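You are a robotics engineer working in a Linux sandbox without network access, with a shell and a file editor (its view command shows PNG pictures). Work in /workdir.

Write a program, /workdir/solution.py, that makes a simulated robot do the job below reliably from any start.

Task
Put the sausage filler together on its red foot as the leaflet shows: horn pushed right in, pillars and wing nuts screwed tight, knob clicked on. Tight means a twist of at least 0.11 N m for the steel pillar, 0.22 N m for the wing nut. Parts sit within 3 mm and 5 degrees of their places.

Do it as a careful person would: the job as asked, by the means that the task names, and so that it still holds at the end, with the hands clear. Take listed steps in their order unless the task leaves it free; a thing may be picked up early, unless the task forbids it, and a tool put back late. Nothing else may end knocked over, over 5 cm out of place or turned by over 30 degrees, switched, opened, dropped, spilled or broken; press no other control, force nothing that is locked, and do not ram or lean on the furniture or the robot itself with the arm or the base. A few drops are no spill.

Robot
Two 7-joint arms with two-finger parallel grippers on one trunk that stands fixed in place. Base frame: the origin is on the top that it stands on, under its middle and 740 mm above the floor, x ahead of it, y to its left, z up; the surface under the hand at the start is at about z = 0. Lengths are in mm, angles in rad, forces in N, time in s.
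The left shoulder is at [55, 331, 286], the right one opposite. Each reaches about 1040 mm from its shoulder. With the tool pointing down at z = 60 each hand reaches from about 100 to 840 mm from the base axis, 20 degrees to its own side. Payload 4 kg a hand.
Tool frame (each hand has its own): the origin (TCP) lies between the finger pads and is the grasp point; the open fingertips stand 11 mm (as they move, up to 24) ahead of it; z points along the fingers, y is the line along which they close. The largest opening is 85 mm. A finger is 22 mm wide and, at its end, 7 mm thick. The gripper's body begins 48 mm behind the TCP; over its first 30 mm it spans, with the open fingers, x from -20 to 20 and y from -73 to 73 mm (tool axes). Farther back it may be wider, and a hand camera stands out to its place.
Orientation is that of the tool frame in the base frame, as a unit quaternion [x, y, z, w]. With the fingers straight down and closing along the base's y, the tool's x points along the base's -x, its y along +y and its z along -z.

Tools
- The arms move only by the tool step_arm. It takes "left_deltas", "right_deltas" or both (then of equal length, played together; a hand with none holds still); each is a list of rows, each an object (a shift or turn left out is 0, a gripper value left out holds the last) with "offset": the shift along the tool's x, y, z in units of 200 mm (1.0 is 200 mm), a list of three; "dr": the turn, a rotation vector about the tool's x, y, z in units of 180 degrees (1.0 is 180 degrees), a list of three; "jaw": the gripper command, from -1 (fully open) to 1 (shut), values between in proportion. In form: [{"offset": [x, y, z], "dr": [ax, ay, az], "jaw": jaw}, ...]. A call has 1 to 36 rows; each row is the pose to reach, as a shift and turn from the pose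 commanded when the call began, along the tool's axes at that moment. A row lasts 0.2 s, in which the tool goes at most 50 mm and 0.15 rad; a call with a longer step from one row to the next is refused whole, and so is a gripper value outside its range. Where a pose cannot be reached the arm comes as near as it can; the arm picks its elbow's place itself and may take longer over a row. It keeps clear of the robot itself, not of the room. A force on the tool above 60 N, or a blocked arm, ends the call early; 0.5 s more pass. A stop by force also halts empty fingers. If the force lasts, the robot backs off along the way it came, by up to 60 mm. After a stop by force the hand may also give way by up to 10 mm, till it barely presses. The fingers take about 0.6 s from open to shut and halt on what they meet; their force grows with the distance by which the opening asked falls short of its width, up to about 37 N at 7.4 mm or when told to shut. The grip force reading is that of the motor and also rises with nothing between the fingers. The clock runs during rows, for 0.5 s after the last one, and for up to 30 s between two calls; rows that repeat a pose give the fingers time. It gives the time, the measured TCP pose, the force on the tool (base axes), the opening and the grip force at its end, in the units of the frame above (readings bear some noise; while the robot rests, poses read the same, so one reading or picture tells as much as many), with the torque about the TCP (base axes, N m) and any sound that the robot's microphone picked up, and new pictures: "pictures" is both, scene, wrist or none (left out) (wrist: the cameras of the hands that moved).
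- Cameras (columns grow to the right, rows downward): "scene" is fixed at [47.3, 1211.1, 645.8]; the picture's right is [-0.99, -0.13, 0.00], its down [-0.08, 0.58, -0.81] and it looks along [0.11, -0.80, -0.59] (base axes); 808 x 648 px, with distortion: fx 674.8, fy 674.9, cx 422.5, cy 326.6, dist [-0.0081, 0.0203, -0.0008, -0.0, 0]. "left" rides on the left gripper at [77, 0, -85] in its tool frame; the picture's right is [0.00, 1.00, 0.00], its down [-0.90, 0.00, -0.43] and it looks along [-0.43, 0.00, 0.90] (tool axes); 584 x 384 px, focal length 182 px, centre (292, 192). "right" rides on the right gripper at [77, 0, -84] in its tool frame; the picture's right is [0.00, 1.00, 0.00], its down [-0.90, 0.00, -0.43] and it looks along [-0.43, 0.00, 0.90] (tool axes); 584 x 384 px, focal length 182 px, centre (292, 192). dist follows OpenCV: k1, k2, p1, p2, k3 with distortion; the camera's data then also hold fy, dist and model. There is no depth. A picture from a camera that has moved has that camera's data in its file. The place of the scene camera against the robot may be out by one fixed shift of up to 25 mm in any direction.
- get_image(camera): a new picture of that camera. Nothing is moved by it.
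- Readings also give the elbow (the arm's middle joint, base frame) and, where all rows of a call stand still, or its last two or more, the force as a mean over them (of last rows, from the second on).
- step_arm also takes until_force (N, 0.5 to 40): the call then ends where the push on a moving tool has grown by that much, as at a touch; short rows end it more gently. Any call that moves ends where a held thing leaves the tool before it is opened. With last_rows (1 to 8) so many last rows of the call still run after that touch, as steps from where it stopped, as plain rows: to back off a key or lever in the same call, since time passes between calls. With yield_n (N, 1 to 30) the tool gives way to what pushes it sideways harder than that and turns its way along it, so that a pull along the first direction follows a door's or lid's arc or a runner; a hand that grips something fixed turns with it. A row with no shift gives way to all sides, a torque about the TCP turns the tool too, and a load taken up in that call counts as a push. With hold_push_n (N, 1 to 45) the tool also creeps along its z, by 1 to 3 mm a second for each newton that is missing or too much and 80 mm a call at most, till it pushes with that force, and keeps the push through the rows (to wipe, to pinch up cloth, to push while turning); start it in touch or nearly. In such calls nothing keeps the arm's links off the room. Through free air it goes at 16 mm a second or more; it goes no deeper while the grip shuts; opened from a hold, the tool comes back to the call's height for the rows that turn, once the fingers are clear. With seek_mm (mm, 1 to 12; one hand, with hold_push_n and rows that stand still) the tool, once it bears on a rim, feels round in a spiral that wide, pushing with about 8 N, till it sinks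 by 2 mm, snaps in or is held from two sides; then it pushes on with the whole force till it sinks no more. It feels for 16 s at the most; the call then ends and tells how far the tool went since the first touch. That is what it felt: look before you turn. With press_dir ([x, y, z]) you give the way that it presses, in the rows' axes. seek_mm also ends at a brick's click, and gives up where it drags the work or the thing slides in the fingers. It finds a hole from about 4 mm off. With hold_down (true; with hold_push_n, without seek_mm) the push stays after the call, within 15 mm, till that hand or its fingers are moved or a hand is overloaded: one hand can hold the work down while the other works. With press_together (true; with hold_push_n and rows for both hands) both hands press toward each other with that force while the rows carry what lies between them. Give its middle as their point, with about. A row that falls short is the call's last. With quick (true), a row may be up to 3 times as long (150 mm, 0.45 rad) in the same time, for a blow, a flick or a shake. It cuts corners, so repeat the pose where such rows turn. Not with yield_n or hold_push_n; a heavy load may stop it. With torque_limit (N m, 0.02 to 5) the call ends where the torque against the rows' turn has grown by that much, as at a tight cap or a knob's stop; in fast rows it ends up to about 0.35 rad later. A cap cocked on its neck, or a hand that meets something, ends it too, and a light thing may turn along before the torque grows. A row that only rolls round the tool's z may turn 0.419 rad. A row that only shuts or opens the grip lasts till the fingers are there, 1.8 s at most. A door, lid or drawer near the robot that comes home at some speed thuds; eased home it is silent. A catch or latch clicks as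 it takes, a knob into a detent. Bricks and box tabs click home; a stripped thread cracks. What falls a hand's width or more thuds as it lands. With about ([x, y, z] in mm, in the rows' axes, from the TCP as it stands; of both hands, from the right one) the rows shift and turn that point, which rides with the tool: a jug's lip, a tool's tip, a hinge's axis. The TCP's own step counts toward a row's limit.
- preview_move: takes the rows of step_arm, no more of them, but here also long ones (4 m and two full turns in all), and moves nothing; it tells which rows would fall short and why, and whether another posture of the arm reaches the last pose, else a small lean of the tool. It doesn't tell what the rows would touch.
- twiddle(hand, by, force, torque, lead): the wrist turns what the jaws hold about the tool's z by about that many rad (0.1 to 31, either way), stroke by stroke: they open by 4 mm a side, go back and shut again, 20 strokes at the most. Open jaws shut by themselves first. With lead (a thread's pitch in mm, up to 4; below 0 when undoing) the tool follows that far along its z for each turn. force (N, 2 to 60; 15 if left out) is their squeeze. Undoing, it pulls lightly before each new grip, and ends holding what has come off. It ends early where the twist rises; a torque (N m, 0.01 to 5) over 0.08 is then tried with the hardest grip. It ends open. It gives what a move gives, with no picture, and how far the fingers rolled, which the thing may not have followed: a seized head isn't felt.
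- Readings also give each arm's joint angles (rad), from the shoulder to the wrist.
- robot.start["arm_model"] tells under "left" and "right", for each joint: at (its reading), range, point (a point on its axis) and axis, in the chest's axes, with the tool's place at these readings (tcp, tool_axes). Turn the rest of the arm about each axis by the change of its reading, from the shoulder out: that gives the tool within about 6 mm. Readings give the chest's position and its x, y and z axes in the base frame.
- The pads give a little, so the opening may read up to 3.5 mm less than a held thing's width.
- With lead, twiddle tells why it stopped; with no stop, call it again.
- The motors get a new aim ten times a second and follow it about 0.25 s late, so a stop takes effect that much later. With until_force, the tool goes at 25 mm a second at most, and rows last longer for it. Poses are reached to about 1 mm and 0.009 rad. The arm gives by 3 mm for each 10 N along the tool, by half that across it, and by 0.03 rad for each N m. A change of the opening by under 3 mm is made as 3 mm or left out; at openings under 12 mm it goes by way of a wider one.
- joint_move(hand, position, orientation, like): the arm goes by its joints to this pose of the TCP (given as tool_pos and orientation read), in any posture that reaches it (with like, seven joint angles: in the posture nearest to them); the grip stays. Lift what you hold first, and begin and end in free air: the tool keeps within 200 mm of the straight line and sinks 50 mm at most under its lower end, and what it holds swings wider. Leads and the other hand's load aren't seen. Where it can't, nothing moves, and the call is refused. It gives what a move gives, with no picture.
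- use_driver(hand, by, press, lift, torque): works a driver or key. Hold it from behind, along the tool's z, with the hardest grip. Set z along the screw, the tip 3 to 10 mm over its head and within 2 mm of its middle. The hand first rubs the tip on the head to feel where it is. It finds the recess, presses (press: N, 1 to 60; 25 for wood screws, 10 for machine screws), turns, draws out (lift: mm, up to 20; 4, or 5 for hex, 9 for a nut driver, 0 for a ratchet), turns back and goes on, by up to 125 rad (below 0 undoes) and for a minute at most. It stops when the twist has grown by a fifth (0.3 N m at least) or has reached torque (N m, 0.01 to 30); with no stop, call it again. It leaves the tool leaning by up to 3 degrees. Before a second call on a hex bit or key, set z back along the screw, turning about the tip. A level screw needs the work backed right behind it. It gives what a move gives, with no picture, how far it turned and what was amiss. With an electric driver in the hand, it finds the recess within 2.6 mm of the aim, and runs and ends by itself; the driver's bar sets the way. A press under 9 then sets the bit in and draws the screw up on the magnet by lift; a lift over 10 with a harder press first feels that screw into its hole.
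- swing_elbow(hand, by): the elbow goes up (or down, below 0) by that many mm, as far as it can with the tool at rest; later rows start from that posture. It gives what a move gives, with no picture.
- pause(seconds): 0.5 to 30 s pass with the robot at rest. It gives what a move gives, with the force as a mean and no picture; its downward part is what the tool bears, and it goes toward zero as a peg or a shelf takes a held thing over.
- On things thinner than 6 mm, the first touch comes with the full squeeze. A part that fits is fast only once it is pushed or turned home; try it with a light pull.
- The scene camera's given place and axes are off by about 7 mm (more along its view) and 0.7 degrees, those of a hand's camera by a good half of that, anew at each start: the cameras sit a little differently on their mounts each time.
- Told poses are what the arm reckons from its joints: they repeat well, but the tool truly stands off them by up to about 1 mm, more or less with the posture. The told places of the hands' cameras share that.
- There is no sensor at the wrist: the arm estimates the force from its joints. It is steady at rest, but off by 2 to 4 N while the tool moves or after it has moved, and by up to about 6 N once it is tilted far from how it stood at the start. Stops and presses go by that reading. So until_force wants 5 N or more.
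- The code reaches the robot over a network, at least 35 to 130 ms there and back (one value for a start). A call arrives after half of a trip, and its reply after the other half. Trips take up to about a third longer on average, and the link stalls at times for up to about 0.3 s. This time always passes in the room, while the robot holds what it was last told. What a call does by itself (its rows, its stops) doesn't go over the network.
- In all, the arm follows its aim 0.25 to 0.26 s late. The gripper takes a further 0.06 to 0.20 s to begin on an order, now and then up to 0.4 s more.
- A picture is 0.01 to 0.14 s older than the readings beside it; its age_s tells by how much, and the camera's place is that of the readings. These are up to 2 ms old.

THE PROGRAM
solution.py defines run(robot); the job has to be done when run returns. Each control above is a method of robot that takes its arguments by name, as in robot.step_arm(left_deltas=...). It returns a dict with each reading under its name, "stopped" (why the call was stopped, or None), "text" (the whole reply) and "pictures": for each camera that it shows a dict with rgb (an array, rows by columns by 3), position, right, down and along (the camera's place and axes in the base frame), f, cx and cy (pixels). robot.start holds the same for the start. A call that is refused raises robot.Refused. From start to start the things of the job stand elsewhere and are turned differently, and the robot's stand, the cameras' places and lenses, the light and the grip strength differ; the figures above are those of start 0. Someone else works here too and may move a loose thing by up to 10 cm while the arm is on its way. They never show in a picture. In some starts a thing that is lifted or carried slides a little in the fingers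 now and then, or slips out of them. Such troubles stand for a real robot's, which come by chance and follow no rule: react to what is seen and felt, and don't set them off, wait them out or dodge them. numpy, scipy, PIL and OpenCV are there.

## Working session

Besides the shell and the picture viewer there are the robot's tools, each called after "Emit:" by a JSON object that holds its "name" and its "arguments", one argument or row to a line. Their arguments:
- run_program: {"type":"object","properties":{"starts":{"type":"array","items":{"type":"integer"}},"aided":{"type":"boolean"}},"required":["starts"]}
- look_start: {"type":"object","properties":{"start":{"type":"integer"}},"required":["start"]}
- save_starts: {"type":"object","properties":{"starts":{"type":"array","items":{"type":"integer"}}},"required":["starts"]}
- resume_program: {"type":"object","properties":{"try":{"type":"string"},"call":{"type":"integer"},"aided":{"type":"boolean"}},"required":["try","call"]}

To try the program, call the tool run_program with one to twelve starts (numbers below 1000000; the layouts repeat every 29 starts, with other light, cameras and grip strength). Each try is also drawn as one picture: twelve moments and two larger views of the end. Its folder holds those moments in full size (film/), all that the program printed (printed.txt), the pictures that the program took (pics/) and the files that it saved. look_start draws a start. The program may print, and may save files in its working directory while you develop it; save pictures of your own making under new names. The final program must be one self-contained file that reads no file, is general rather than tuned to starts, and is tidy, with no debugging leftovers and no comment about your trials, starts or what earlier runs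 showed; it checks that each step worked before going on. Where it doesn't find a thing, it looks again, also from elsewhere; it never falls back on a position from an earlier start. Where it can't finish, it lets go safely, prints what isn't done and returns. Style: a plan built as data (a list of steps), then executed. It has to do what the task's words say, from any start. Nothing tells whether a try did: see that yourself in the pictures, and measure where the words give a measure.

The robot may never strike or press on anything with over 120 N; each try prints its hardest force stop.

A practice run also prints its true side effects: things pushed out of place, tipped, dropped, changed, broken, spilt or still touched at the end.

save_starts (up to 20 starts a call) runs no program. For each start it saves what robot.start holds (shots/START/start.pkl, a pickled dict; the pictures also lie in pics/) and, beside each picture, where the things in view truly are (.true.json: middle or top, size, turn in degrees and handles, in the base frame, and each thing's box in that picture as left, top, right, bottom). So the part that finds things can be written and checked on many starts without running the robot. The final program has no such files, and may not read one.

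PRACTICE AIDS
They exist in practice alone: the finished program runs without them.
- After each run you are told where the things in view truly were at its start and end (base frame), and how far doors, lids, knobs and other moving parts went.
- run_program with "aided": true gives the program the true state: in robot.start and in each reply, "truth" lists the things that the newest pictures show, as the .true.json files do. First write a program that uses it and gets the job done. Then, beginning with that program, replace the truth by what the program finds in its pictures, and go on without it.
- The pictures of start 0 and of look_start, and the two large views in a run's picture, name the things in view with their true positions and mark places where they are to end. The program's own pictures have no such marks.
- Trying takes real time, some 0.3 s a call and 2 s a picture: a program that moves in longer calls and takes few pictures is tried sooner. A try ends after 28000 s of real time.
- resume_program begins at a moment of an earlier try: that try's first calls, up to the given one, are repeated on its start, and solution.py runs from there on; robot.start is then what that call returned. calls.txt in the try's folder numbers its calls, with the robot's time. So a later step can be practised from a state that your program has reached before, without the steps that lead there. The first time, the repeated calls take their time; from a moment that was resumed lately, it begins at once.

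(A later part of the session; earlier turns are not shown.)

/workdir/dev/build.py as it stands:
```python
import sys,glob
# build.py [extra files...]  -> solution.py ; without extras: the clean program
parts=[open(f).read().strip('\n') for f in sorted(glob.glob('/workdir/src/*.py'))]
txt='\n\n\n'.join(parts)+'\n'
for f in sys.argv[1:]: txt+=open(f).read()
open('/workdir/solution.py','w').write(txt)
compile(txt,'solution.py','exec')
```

View /workdir/runs/073_start318/film.png

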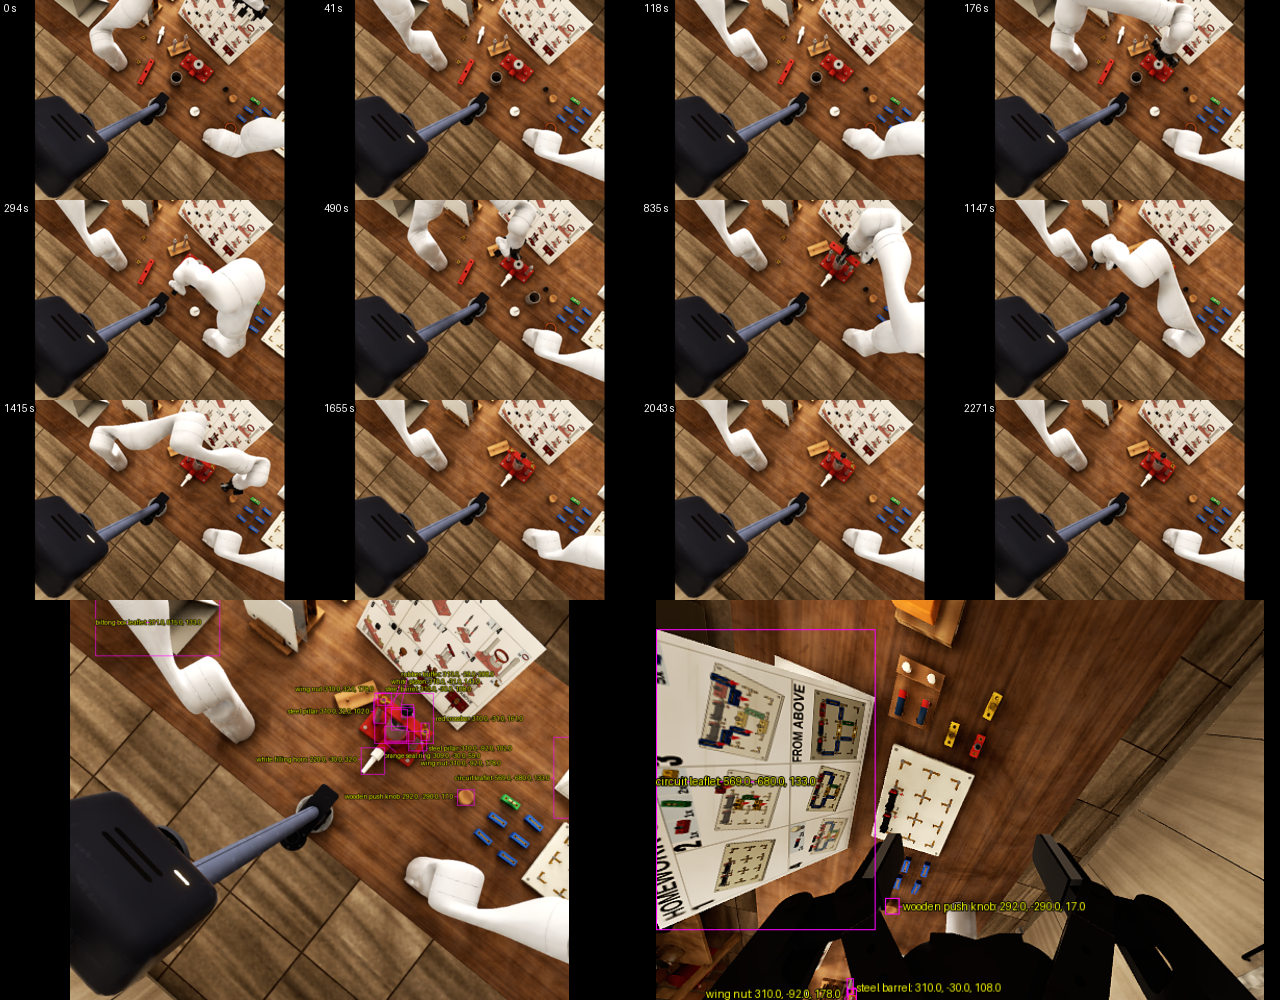

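View /workdir/runs/073_start321/film.png

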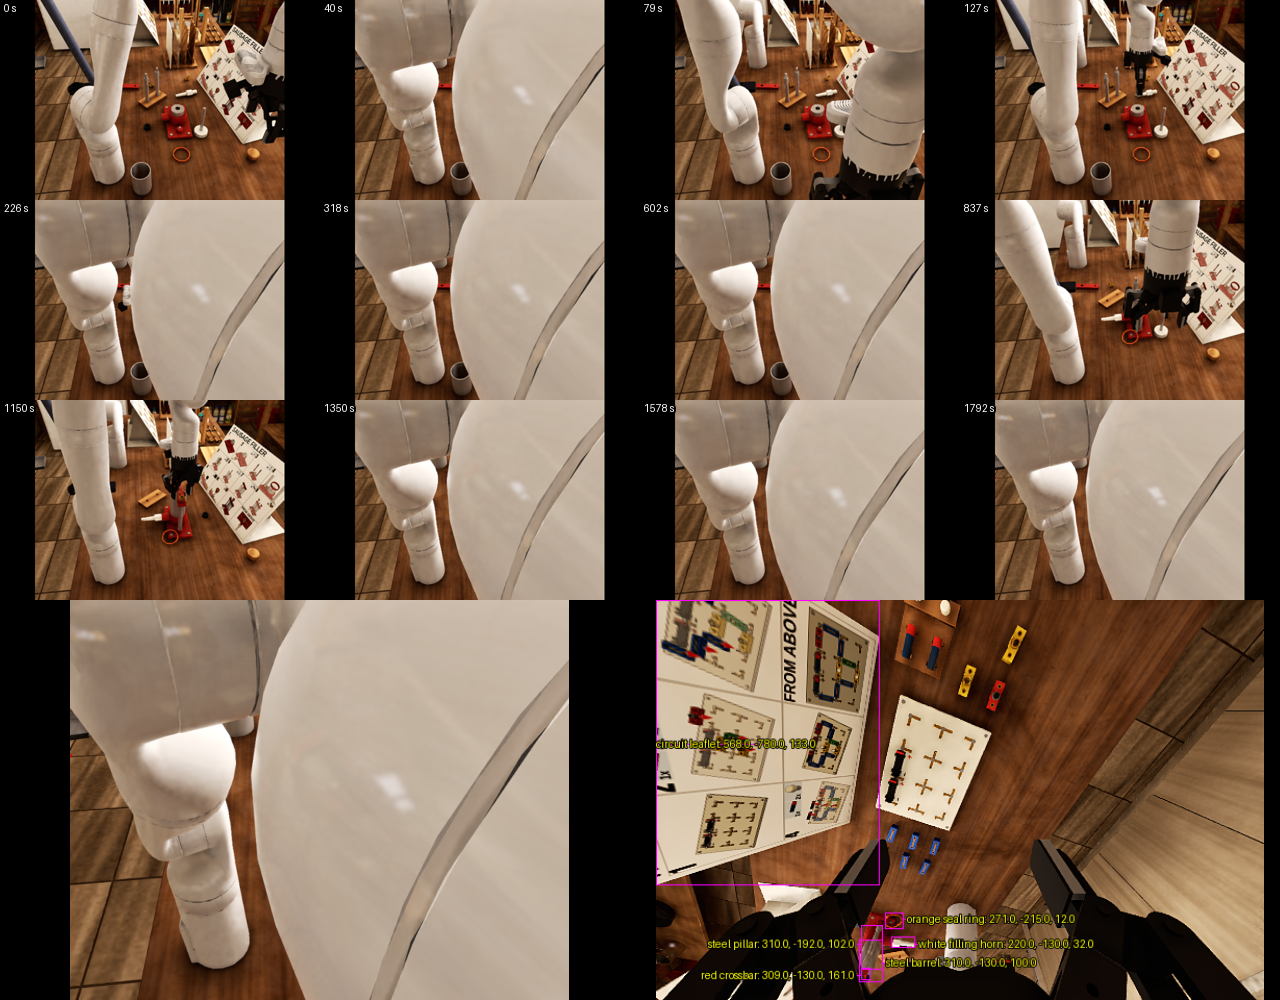

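```bash
cd /workdir && cat src/20_parts.py src/55_bench.py src/60_moves.py
```

```text
# ------------------------------------------------------------------ the kit

STUD_SPAN = 62.0
SOCKET_FACE, SOCKET_HEIGHT = -62.0, 34.0
BOSS_TOP, STUD_TOP, SHOULDER, SPIGOT_TOP = 30.0, 37.5, 55.0, 75.0
BLOCK_TOP, PIN_TOP = 16.0, 26.0


def wing(side):
    outline = [(7.3, 1.8), (18.8, 8.4), (18.8, 20.5), (12.5, 20.5), (7.3, 10)]
    return Solid(*[np.array([(side * x, y, z) for x, z in outline]) for y in (-1.8, 1.8)])


FOOT = Shape(
    box((-46, 46), (-87.7, 87.7), (0, 9.5)),
    rod(34, 9.5, SHOULDER, outlined=False),
    rod(25.9, SHOULDER, SPIGOT_TOP - 2),
    hole(9, SPIGOT_TOP),
    rod(15, SOCKET_FACE, -30, at=(0, SOCKET_HEIGHT), along=X),
    *[rod(12, 9.5, BOSS_TOP, at=(0, y), outlined=False) for y in (-STUD_SPAN, STUD_SPAN)],
    *[rod(3.8, BOSS_TOP, STUD_TOP, at=(0, y), sides=16) for y in (-STUD_SPAN, STUD_SPAN)],
    *[rod(6, 9.5, 14, at=(x, y), sides=6) for x in (-33, 33) for y in (-75, 75)])
HORN = Shape(rod(5.7, -51, 1.5, 8.2, at=(0, 12.5), along=X),
             rod(14.6, 1.5, 27, sides=6, at=(0, 12.5), along=X),
             rod(9.1, 27, 51, at=(0, 12.5), along=X))
PILLAR = Shape(rod(9.7, 0, 10), rod(7.6, 10, 93), rod(9.9, 93, 123.3, sides=6),
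               rod(3.8, 123.3, 144.4, sides=16))
BLOCK = Shape(box((-60, 60), (-30, 30), (0, BLOCK_TOP)),
              *[rod(3.8, BLOCK_TOP, PIN_TOP, at=(x, 0), sides=8, outlined=False) for x in (-30, 30)])
RING = Shape(rod(30, 0, 8), hole(26.3, 8))
BARREL = Shape(rod(29, 0, 90), hole(26, 90))
PISTON = Shape(rod(25.6, 0, 14), rod(6, 14, 132, sides=16))
CROSSBAR = Shape(box((-78, 78), (-14, 14), (0, 14)), hole(6.6, 14),
                 *[hole(4.5, 14, at=(x, 0), sides=16) for x in (-STUD_SPAN, STUD_SPAN)])
NUT = Shape(rod(9.1, 0, 10), hole(4.2, 10, sides=16), wing(1), wing(-1), spacing=1.5)
BUFFER = Shape(rod(13, 0, 14), hole(7.4, 14))
KNOB = Shape(rod(13.8, 0, 20.5), rod(21, 20.5, 30), rod(21, 30, 33, 16), smooth=True)

ROUND = 24

# A way to lie: the turn from upright, the height at which the outline shows best, what it stands on.
Rest = namedtuple("Rest", "tilt level floor", defaults=[0.0])


class Pinch(namedtuple("Pinch", "point bite width lean squeeze yaw", defaults=[-1.0, 0.0, 0.0])):
    """A way to grip: the point between the pads, how far the fingertips pass it, the width there, the
    most that the tool may lean when it fits the part (below 0: the grip is only for righting the part),
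    the opening asked for, and the turn from closing along y."""


@dataclass(frozen=True, eq=False)
class Kind:
    """A kind of thing. Its tint is how it stands out from the table: lighter, redder, yellower."""

    name: str
    shape: Shape
    tint: tuple
    symmetry: int
    rests: tuple
    pinches: tuple = ()

    def resting(self, rest):
        """Its pose when it lies that way with its middle over the origin."""
        R = turn(rest.tilt)
        lowest = (self.shape.corners @ R[2]).min()
        return Pose(np.r_[-(R @ self.shape.middle)[:2], rest.floor - lowest], R)

    def settled(self, pose):
        """The pose out of the table, and rolled so that its y is level where that makes no difference."""
        if self.symmetry > 2 and not pose.stands:
            pose = pose @ upright(0, 0, 0, np.arctan2(-pose.R[2, 1], -pose.R[2, 0]))
        return pose.moved(max(0, -pose.apply(self.shape.corners)[:, 2].min()) * Z)

    def is_round(self, pose):
        return self.symmetry == ROUND and pose.stands

    def alike(self, pose):
        """The poses that cannot be told from this one and leave the same side down."""
        return spun(pose, self.symmetry if pose.stands else 1)


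RED, ORANGE, BRASS, WOOD = (0, 0.94, -0.29), (0.2, 0.3, 0.35), (0.1, -0.12, 0.48), (0.3, -0.14, 0)
WHITE, STEEL, DARK = (0.65, -0.5, -0.6), (0.3, -0.4, -0.5), (-0.6, -0.15, -0.3)
UP, OVER = 0 * Y, PI / 2 * Y

KINDS = {kind.name: kind for kind in [
    Kind("foot", FOOT, RED, 1, (Rest(UP, 16),)),
    Kind("block", BLOCK, WOOD, 2, (Rest(UP, 16),)),
    Kind("horn", HORN, WHITE, 1, (Rest(UP, 12),), (Pinch((13, 0, 12.5), 10, 28.9, 1), Pinch((-22, 0, 12.5), 6, 15))),
    Kind("pillar", PILLAR, STEEL, 6, (Rest(UP, 120), Rest(UP, 136, BLOCK_TOP), Rest(OVER, 10)),
         (Pinch((0, 0, 108), 24, 17.5, 0), Pinch((0, 0, 76), 6, 15.2), Pinch((0, 0, 34), 6, 15.2))),
    Kind("ring", RING, ORANGE, ROUND, (Rest(UP, 6),), (Pinch((0, 27.1, 4), 0.5, 5.3, 0),)),
    Kind("barrel", BARREL, STEEL, ROUND, (Rest(UP, 88), Rest(OVER, 30)),
         (Pinch((0, 0, 72), 8, 57.3, 1), Pinch((0, 0, 30), 8, 57.3))),
    Kind("piston", PISTON, WHITE, ROUND, (Rest(UP, 12), Rest(1.735 * Y, 20)),
         (Pinch((0, 0, 116), 20, 12, 1), Pinch((0, 0, 50), 10, 12))),
    Kind("crossbar", CROSSBAR, RED, 2, (Rest(UP, 12),), (Pinch((0, 0, 7), 5, 28.1, 1), Pinch((40, 0, 7), 5, 28.1))),
    Kind("nut", NUT, BRASS, 2, (Rest(UP, 12), Rest(PI / 2 * X, 10), Rest(PI * X, 16)),
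         (Pinch((0, 0, 15), 4, 3.9, 0), Pinch((0, 0, 6), 4, 18.2), Pinch((0, 0, 14), 6, 37.6, yaw=PI / 2),
          Pinch((0, 0, 9), 4, 37.6, yaw=PI / 2))),
    Kind("buffer", BUFFER, DARK, ROUND, (Rest(UP, 12), Rest(OVER, 13)),
         (Pinch((0, 0, 7), 5, 23.5, 0.6, squeeze=21),)),
    Kind("knob", KNOB, WOOD, ROUND, (Rest(UP, 28), Rest(PI * Y, 14), Rest(1.17 * Y, 20)),
         (Pinch((0, 0, 24.5), 7.5, 42.1, 0.6),))]}


@dataclass(eq=False)
class Part:
    """A thing on the table, where it was last seen."""

    kind: Kind
    pose: Pose = None
    lost: bool = True
    fitted: bool = False

    @property
    def middle(self):
        return self.pose.apply(self.kind.shape.middle)

    @property
    def thing(self):
        return self.kind.shape, self.pose

    def lookalikes(self):
        """Poses that look much like this one from above: of a lying part, slid along and turned end for end."""
        if self.pose.stands:
            return [self.pose]
        ends = [self.pose.nudged(np.r_[0, 0, 0, yaw * Z], self.kind.shape.middle) for yaw in (0, PI)]
        return [pose.moved(along * pose.R[:, 2] * (1, 1, 0)) for pose in ends for along in range(-24, 25, 8)]

    def holds(self, point):
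        return self.kind.shape.holds(self.pose.inverse().apply(point), 6 if self.kind.pinches else 1)

    def distance(self, point):
        return length((self.middle - point)[:2])
# ------------------------------------------------------------------ the bench

SEEN, FAIRLY_SEEN, CLEARLY_SEEN = 0.22, 0.35, 0.55
LIKELY = 0.12
MAST = Shape(rod(50, 0, 110), box((-120, 74), (-30, 30), (0, 110)), rod(24, 110, 400))
ARM_BASE = Shape(rod(50, 0, 400))


class Bench:
    """What is known of the table: the kit's things, and the room that everything else takes up."""

    def __init__(self, names, chest, shoulders):
        self.parts = [Part(KINDS[name]) for name in ("foot", "block", *names)]
        self.foot, self.block = self.parts[:2]
        self.posts = [(MAST, upright(*chest[:2]))] + [(ARM_BASE, upright(*place[:2])) for place in shoulders]
        self.others = Room()
        self.kit_area, self.survey, self.first_places, self.letdowns = None, [], [], []

    def known(self, *but):
        return [part for part in self.parts if not part.lost and part not in but]

    def loose(self, *but):
        return [part for part in self.known(*but) if part.kind.pinches and not part.fitted]

    def things(self, *but):
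        return [part.thing for part in self.known(*but)] + self.posts

    def screens(self, part):
        """The things that may hide some of this part."""
        return [(shape, pose) for shape, pose in self.things(part) if part.distance(pose.apply(shape.middle)) < 180]

    def room(self, *but, extra=()):
        """The room that is taken up, also by lost parts that may still be where they were."""
        things = [part.thing for part in self.parts if part.pose and part not in but]
        return self.others.with_things([*things, *extra])

    def landing(self, part, pose):
        """The part's pose when it has fallen straight down from this one."""
        points = pose.apply(part.kind.shape.points)
        return pose.moved(np.clip(self.room(part).overlap(points, 12), -points[:, 2].min(), 0) * Z)

    def give_up(self, part):
        """Count the part as lost, and put less trust in further sightings of it at this place."""
        part.lost = True
        self.letdowns.append(Part(part.kind, part.pose))

    def chart(self, sweeps):
        """Take note of all that is no part of the kit, and of the area over which the kit is spread."""
        clouds = [relief(view, (before, after)) for sweep in sweeps
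                  for before, view, after in zip(sweep, sweep[1:], sweep[2:])]
        kit = [part.thing for part in self.known()]
        self.others = Room().with_points(clouds).without(kit, 20).without(self.posts, 45)
        self.survey, self.first_places = sum(sweeps, []), [Part(part.kind, part.pose) for part in self.known()]
        self.kit_area = Delaunay(np.vstack([part.pose.apply(part.kind.shape.corners)[:, :2] for part in self.known()]))

    def confirm(self, part, views, least=SEEN):
        """Bring the part's place up to date and tell how well it shows; it is lost if it does not show there."""
        def from_guess(shift):
            return locate(part.kind, part.pose.moved(shift), views, (2.5, 2, 1.5, 1.5), self.screens(part))

        seen = from_guess(0)
        if seen.support < CLEARLY_SEEN:
            seen = best_of([seen, *map(from_guess, ring_of(3.5, 6) + ring_of(7, 10))])
        if seen.support < least:
            self.give_up(part)
        else:
            part.pose = seen.pose
        return seen.support

    def seek_on_seat(self, part, seat, entry, views):
        """See whether a part that was lost over its seat has come down on it: right in, part way or cocked."""
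        def from_guesses(changes, spread):
            return best_of(locate(part.kind, seated.nudged(change), views, (4, 3, 2, 1.5), screens, spread)
                           for change in changes)

        seated, screens = upright(*seat.p, part.pose.yaw), self.screens(part)
        straight = from_guesses([np.r_[height * Z, 0 * Z] for height in range(0, entry - 4, 5)], ON_SEAT)
        cocked = from_guesses([np.r_[3 * Z, tilt] for tilt in ring_of(0.2, 12)], ASKEW)
        seen = best_of([straight, cocked._replace(support=cocked.support - 0.12)])
        if seen.support > FAIRLY_SEEN:
            part.pose, part.lost = seen.pose, False

    def examine(self, sighting, views, strayed, least):
        """Rate a sighting by its edges too.

        A part that has strayed may rest askew on other things, and edges that were there at first are not its own.
        """
        likeness, part = sighting
        kind, screens = part.kind, self.screens(part)
        if self.others.overlap(part.middle[None], 0) > part.middle[2] + 25:
            return Sighting(0, part)
        laid, old = locate(kind, part.pose, views, (3, 2, 1.5), screens), 0
        if strayed and not any(first.kind is kind and first.distance(part.middle) < 25 for first in self.first_places):
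            old = locate(kind, laid.pose, self.survey, (2, 1.5)).support
        if strayed and likeness * (CLEARLY_SEEN - old) > least:
            propped = Room().with_things(screens).overlap(laid.pose.apply(kind.shape.points), 2) > 2
            fits = [locate(kind, pose.moved(lift * Z), views, (4, 3, 2, 1.5), screens, ASKEW if propped else ON_TABLE)
                    for pose in part.lookalikes() for lift in (0, 10)[:1 + propped]]
            laid = best_of([laid._replace(support=laid.support + 0.03), *fits])
        found = Part(kind, kind.settled(laid.pose))
        letdowns = sum(other.kind is kind and other.distance(found.middle) < 20
                       and abs(other.pose.R[2] @ found.pose.R[2]) > 0.9 for other in self.letdowns)
        support = laid.support - old
        return Sighting((0.9 if support > CLEARLY_SEEN else 0.7) ** letdowns * likeness * support, found)

    def search(self, overview, parts, strayed=False, least=LIKELY):
        """Give each lost part the best sighting of its kind that no other thing accounts for."""
        kinds = {part.kind: None for part in parts if part.lost}
        sightings = [self.examine(sighting, overview.views, strayed, least) for kind in kinds for sighting in
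                     overview.sightings(kind, [rest for rest in kind.rests if strayed or not rest.tilt.any()])]
        for rating, found in sorted(sightings, key=lambda sighting: -sighting.rating):
            seeker = next((part for part in parts if part.lost and part.kind is found.kind), None)
            if seeker and rating > least and not any(
                    other.holds(found.middle) or found.holds(other.middle) for other in self.known()):
                seeker.pose, seeker.lost = found.pose, False
                if self.others.overlap(found.middle[None], 0) > 0:
                    self.others = self.others.without([found.thing], 20)

    def free_spots(self, room, shape, poses, count=6):
        """These poses of the shape, moved to the roomiest places amid the kit that lie well apart from each other."""
        space = CELL * cv2.distanceTransform(np.uint8(room.heights == BARE), cv2.DIST_L2, 5)
        places = np.array([*product(range(200, 500, 10), self.foot.pose.p[1] + np.arange(-400, 400, 10), [0])])
        places = places[self.kit_area.find_simplex(places[:, :2]) >= 0]
        gaps = np.array([space[Room.cells(places[:, None] + pose.apply(shape.points[::4]))].min(0) for pose in poses])
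        spots = []
        for k in np.argsort(-gaps.max(0)):
            if len(spots) < count and all(length(places[k] - places[spot]) > 90 for spot in spots):
                spots.append(k)
        return [pose.moved(places[k]) for k in spots for pose, gap in zip(poses, gaps[:, k]) if gap > 12]
# ------------------------------------------------------------------ choosing moves

STEEPEST = 1.14
CROWDING = {20: 0.0, 12: 0.3, 6: 1.0, 2: 3.0}
EXTRA_MOVE = 4.0
PLAYS = (12, 6)  # how much wider than the part the fingers open

TILTS = np.radians([*range(-180, 180, 15), -115, -22.5, -7.5, 7.5, 22.5, 115])
SHIFTS = np.array([*product(np.arange(-8, 9.0), [0], np.arange(0, -20, -0.25))])

Grip = namedtuple("Grip", "pinch tilt tool opening lever flaw")
Move = namedtuple("Move", "part arm grip start end fits")


def is_feasible(tool):
    return -tool.R[2, 2] > np.cos(STEEPEST) and abs(tool.R[2, 1]) < 0.35


@cache
def grips(kind, play):
    """The tool's poses on such a part, in the part's axes, shifted where the fingers would meet the table."""
    found = []
    for pinch, flip, tilt in product(kind.pinches, (0, PI), TILTS):
        axes, opening = pointing_down(pinch.yaw + flip, tilt), round(pinch.width + play)
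        tool = Pose(pinch.point + (pinch.bite - fingertip(pinch.width)) * axes[:, 2], axes)
        tips = np.outer((-11, 11), X) + fingertip(pinch.width) * Z
        depths = np.minimum(pinch.bite + SHIFTS[:, 2], 11 - np.abs(SHIFTS[:, 0]))
        flaws = np.maximum(min(pinch.bite, 4) - depths, 0) + np.abs(SHIFTS) @ (0.03, 0, 0.01)
        lying = [pose for pose in (kind.resting(rest) @ tool for rest in kind.rests) if is_feasible(pose)]
        clear = [pose.apply(tips)[:, 2].min() + SHIFTS @ pose.R[2] > 1.99 for pose in lying]
        for k in {np.argmin(flaws + 99 * ~(first & second)) for first, second in product(clear, clear)}:
            shifted = tool @ upright(*SHIFTS[k])
            if flaws[k] < 4.5 and not touches_hand(shifted.inverse().apply(kind.shape.points), opening):
                found.append(Grip(pinch, abs(tilt), shifted, opening, kind.shape.middle - pinch.point, flaws[k]))
    return found


@cache
def pokes():
    """Poses of the shut hand, as grips on nothing, with the lowest edge of the fingertips at the origin."""
    found = []
    for yaw, tilt in product(np.radians(range(0, 360, 30)), (0, -0.35, 0.35, -0.7, 0.7)):
        axes = pointing_down(yaw, tilt)
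        tool = Pose(axes @ (11 * np.sign(tilt), 0, -fingertip(0)), axes)
        found.append(Grip(Pinch(0 * Z, 0, 0), abs(tilt), tool, 0, 0 * Z, 0))
    return found


def reach_points(grip):
    """The hand on its way to a grip: still open, and as far down as the closing fingers will come."""
    return hand_points(grip.opening) + (fingertip(grip.pinch.width) - fingertip(grip.opening)) * Z


class Planner:
    """Weighs arms and grips for taking a part to its seat, if need be by way of a free spot."""

    def __init__(self, bench, arms, assembly):
        self.bench, self.arms, self.assembly = bench, arms, assembly
        self.setbacks, self.play = Counter(), PLAYS[0]

    def effort(self, arm, grip, pose, room, step=None):
        """What it costs to have the hand on the part at this pose, which is on the table or at a step's seat."""
        tool, threaded = pose @ grip.tool, step and step.threaded
        if not is_feasible(tool) or step and grip.tilt > grip.pinch.lean:
            return np.inf
        slack = arm.slack(tool, bool(threaded))
        if slack < 0:
            return np.inf
        points = tool.apply(reach_points(grip))
        if step:
            out = self.bench.foot.pose.R @ step.out
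            slack = min(slack, arm.slack(tool.moved(step.entry * out)))
            points = np.vstack([points + step.drop * out, points + step.entry * out])
        if slack < 0 or points[:, 2].min() < 1:
            return np.inf
        crowding = next((cost for margin, cost in CROWDING.items() if room.overlap(points, margin) < 0), np.inf)
        unbalanced = length((pose.R @ grip.lever)[:2]) / 40
        leaning = (12 if step else 4) * np.arccos(min(-tool.R[2, 2], 1)) ** 2 + 5 * abs(tool.R[2, 1])
        return crowding + unbalanced + leaning + grip.flaw / 2 + 6 * max(0, 0.25 - slack)

    def options(self, kind, poses, room, step=None):
        """For each arm and grip, the least effort over the poses, and which pose has it."""
        efforts = np.array([[self.effort(arm, grip, pose, room, step) for pose in poses]
                            for arm, grip in product(self.arms, grips(kind, self.play))])
        return efforts.min(1), [poses[k] for k in efforts.argmin(1)]

    def set_downs(self, part, rests):
        """Poses on free spots, out of the way of the filler to come."""
        room = self.bench.room(extra=self.assembly + self.bench.posts)
        for lying in [part.kind.resting(rest) for rest in rests if not rest.floor]:
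            yaws = np.radians(range(0, 360 // len(part.kind.alike(lying)), 30))
            yield from self.bench.free_spots(room, part.kind.shape, [upright(0, 0, 0, yaw) @ lying for yaw in yaws])

    def spot_for(self, arm, cargo):
        """Where to put down a part that is in the fingers."""
        part, kind, grip = cargo.part, cargo.part.kind, cargo.grip._replace(tool=cargo.held.inverse())
        room = self.bench.room(part, extra=self.bench.posts)
        poses = [pose for spot in self.set_downs(part, kind.rests) for pose in kind.alike(spot)]
        efforts = [self.effort(arm, grip, pose, room) + length(pose.p - arm.pose.p) / 200 - 3 * pose.R[2, 2]
                   for pose in poses]
        if min(efforts, default=np.inf) == np.inf:
            poses = kind.alike(part.pose)
            efforts = [self.effort(arm, grip, pose, room) for pose in poses]
        if min(efforts) == np.inf:
            raise Trouble(f"there is no room to put the {kind.name} down")
        return poses[np.argmin(efforts)]

    def detour(self, part, spot, shunned):
        """What counts against a spot: a long way round, and being near points where the hand will need room."""
        nearness = sum(max(0, 170 - length((spot.p - point)[:2])) for point in shunned)
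        return (part.distance(spot.p) + self.bench.foot.distance(spot.p)) / 500 + nearness / 40

    def first_move(self, part, step, ignored=(), shunned=()):
        """The effort and the first move of the best way to the step's seat, or without a step to a free spot."""
        kind, room = part.kind, self.bench.room(part, *ignored, extra=self.bench.posts)
        choices = list(product(self.arms, grips(kind, self.play)))
        taking, starts = self.options(kind, kind.alike(part.pose), room)
        taking = taking + [self.setbacks[part, arm] + self.setbacks[part, arm, id(grip)] for arm, grip in choices]
        if step:
            seats = spun(self.bench.foot.pose @ step.seat, step.ways or kind.symmetry)
            last, ends = self.options(kind, seats, room, step)
            entering = self.bench.foot.pose @ step.seat.moved(step.entry * step.out)
            if room.overlap(entering.apply(kind.shape.points), 4) > -2:
                last = last + np.inf
        else:
            last, ends = np.array([0 if grip.tilt == 0 <= grip.pinch.lean else np.inf for _, grip in choices]), None
        stops = [(last, ends, 0.0)] if step else []
        if not step or (taking + last).min() > EXTRA_MOVE:
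            rests = kind.rests[:1] if part.pose.R[2, 2] > 0.8 else kind.rests
            spots = [self.options(kind, kind.alike(pose), room) for pose in self.set_downs(part, rests)]
            onward = [EXTRA_MOVE + (efforts + last).min() for efforts, _ in spots]
            for (efforts, poses), direct in zip(spots, onward):
                relayed = [EXTRA_MOVE + (efforts + other).min() + rest for (other, _), rest in zip(spots, onward)]
                stops.append((efforts + self.detour(part, poses[0], shunned), poses, min(direct, *relayed)))
        ways = [((taking + efforts).min() + rest, (taking + efforts).argmin(), poses) for efforts, poses, rest in stops]
        effort, k, poses = min(ways, key=lambda way: way[0], default=(np.inf, 0, starts))
        return effort, Move(part, *choices[k], starts[k], poses[k], poses is ends)

    def clearing_move(self, part, step):
        """The effort and the move that take the nearest loose part that is in this one's way to a free spot."""
        ends = [part.middle] + ([self.bench.foot.pose.apply(step.seat.p + step.entry * step.out)] if step else [])
        near = sorted(self.bench.loose(part), key=lambda other: min(map(other.distance, ends)))[:6]
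        for count, other in enumerate(near, 1):
            if self.first_move(part, step, near[:count])[0] < np.inf:
                return self.first_move(other, None, shunned=ends)
        return np.inf, None

    def dragging_move(self, part, _):
        """The effort and the move that pull a low part with the fingertips to where there is room to grip it."""
        kind, room = part.kind, self.bench.room(part, extra=self.bench.posts)
        body, own = part.pose.apply(kind.shape.points), Room().with_things([part.thing])
        places = part.pose.apply([pinch.point for pinch in kind.pinches])
        tops = [upright(*place[:2], own.heights[Room.cells(place)]) for place in places]
        starts = [(arm, poke, top, self.effort(arm, poke, top, room) + self.setbacks[part, arm, id(poke)])
                  for arm, poke, top in product(self.arms, pokes(), tops) if 0 < top.p[2] < 65]
        starts, ways = sorted(starts, key=lambda start: start[-1])[:20], []
        for pull in ring_of(50, 12) + ring_of(100, 12):
            taking = self.options(kind, kind.alike(part.pose.moved(pull)), room)[0].min()
            snags = sum(room.overlap(body + share * pull, 0) > 0 for share in np.linspace(0.2, 1, 9))
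            rolling = (kind.symmetry > 2 and not part.pose.stands) * abs(pull @ part.pose.R[:, 1])
            for arm, poke, top, effort in starts:
                effort += max(self.effort(arm, poke, top.moved(share * pull), room) for share in (0.5, 1))
                ways.append((effort + min(taking, 15) + 2 * snags + rolling / 15 + length(pull) / 50,
                             Move(part, arm, poke, top, top.moved(pull), False)))
        return min(ways, key=lambda way: way[0], default=(np.inf, None))

    def unblocked_move(self, parts, step):
        """The best first move of one of these parts, or else one that clears its way or drags it clear."""
        means = [*product(PLAYS, (self.first_move, self.clearing_move)), (PLAYS[0], self.dragging_move)]
        for self.play, choose in means:
            effort, move = min((choose(part, step) for part in parts), key=lambda way: way[0])
            if effort < np.inf:
                return move
        raise Trouble(f"there is no room to move the {parts[0].kind.name}")

    def next_move(self, step):
        """What to move next for this step; parts that it would shut in are shifted first."""
        candidates = [part for part in self.bench.loose() if part.kind.name == step.kind]
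        seated = (candidates[0].kind.shape, self.bench.foot.pose @ step.seat)
        before = self.bench.room(*self.bench.loose(), extra=self.bench.posts)
        after = before.with_things([seated])
        for part in self.bench.loose(*candidates[:len(candidates) == 1]):
            if part.distance(seated[1].p) < 200:
                poses = part.kind.alike(part.pose)
                now, later = [self.options(part.kind, poses, room)[0].min() for room in (before, after)]
                covered = Room().with_things([seated]).overlap(part.pose.apply(part.kind.shape.points), 6) > 0
                if covered or later > now + 2:
                    return self.unblocked_move([part], None)
        return self.unblocked_move(candidates, step)
```

```bash
cd /workdir && head -c 1500 runs/073_start318/calls.txt; echo; wc -l runs/073_start3*/calls.txt; ls runs/073_start318/pics | wc -l; ls runs/073_start318/pics | tail -5; ls runs/073_start318/film; cat dev/uv.py dev/seq.py dev/go.sh; df -h /workdir
```

```text
1 8.1 s joint_move
2 8.9 s step_arm
3 13.2 s joint_move
4 17.5 s joint_move
5 21.0 s joint_move
6 24.6 s joint_move
7 24.7 s get_image
8 25.8 s step_arm
9 25.9 s get_image
10 27.1 s step_arm
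11 27.2 s get_image
12 28.3 s step_arm
13 28.4 s get_image
14 29.5 s step_arm
15 29.7 s get_image
16 31.5 s joint_move
17 31.6 s get_image
18 33.4 s step_arm
19 33.5 s get_image
20 34.7 s step_arm
21 34.8 s get_image
22 35.8 s step_arm
23 35.9 s get_image
24 37.7 s step_arm
25 37.8 s get_image
26 41.0 s joint_move
27 41.1 s get_image
28 42.9 s step_arm
29 43.0 s get_image
30 44.8 s step_arm
31 44.9 s get_image
32 46.7 s step_arm
33 46.8 s get_image
34 48.5 s step_arm
35 48.7 s get_image
36 50.2 s joint_move
37 50.3 s get_image
38 58.4 s joint_move
39 61.9 s joint_move
40 65.4 s joint_move
41 65.5 s get_image
42 66.7 s step_arm
43 66.8 s get_image
44 68.0 s step_arm
45 68.1 s get_image
46 69.1 s step_arm
47 69.2 s get_image
48 70.3 s step_arm
49 70.4 s get_image
50 72.3 s joint_move
51 72.4 s get_image
52 73.5 s step_arm
53 73.7 s get_image
54 74.7 s step_arm
55 74.8 s get_image
56 76.6 s step_arm
57 76.7 s get_image
58 78.5 s step_arm
59 78.6 s get_image
60 81.8 s joint_move
61 81.9 s get_image
62 83.7 s step_arm
63 83.8 s get_image
64 85.5 s step_arm
65 85.7 s get_image
66 87.4 s step_arm
67 87.5 s get_image
68 89.3 s step_arm
69 89.4 s get_image
70 90.9 s joint_move
71 91.0 s get_image
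72 118.1 s joint_move
73 125.8 s joint_move
74 127.8 s joint_move
75 128.0 s get_image
76 133.1 s join
 1029 runs/073_start318/calls.txt
  843 runs/073_start321/calls.txt
  715 runs/073_start324/calls.txt
 2587 total
538
994_left.png
996_left.json
996_left.png
998_left.json
998_left.png
00_0s.png
01_41s.png
02_118s.png
03_176s.png
04_294s.png
05_490s.png
06_835s.png
07_1147s.png
08_1415s.png
09_1655s.png
10_2043s.png
11_2271s.png
from lib import *
def png_view(run,k,w,state):
    f=glob.glob(f'{run_dir(run)}/pics/{k:03d}_[lr]*.png')[0]; side='right' if 'right' in f.split('/')[-1] else 'left'
    p=json.load(open(f[:-3]+'json')); p['rgb']=cv2.imread(f)[...,::-1]
    e,s=pickle.load(open(state,'rb'))['lens'][side=='right']; lens=Lens(); lens.error=e
    for t,c in s: lens.note(Pose(*t),Pose(*c))
    cam=Pose(np.array(p['position'],float),Rotation.from_matrix(np.c_[p['right'],p['down'],p['along']]).as_matrix())
    return View(p,lens,cam.moved(-lens.offset)@lens.mount.inverse(),w)
import sys,glob
n,s=sys.argv[1].split(':'); L=[l.split() for l in open(glob.glob(f'/workdir/runs/{int(n):03d}_start{s}')[0]+'/calls.txt')]
out=[];p=None
for l in L:
    k=l[3][0]
    if k==p: out[-1][1]+=1
    else: out.append([k,1,l[0],l[1]])
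    p=k
print('long runs of rows:',[(o[1],o[2],o[3]) for o in out if o[1]>18])
#!/bin/bash
# [DROPS=0,1] go.sh            -> harness build; go.sh RUN STEP -> resume build, prints the call number
cd /workdir
echo "DROPS=[$DROPS]; DROP_U=${U:-None}; UPTO=${UPTO:-None}; MAXC=${MAXC:-0}" > dev/out/resume.py
if [ -n "$1" ]; then d=$(ls -d /workdir/runs/${1/:/_start}*); echo "RESUME=('$d',$2)" >> dev/out/resume.py; basename $d; grep "STEP $2 " $d/spy.txt; fi
python3 dev/build.py dev/spy.py dev/x4.py dev/out/resume.py dev/x5.py
Filesystem      Size  Used Avail Use% Mounted on
/dev/vda        252G  9.5G   72G  12% /
```

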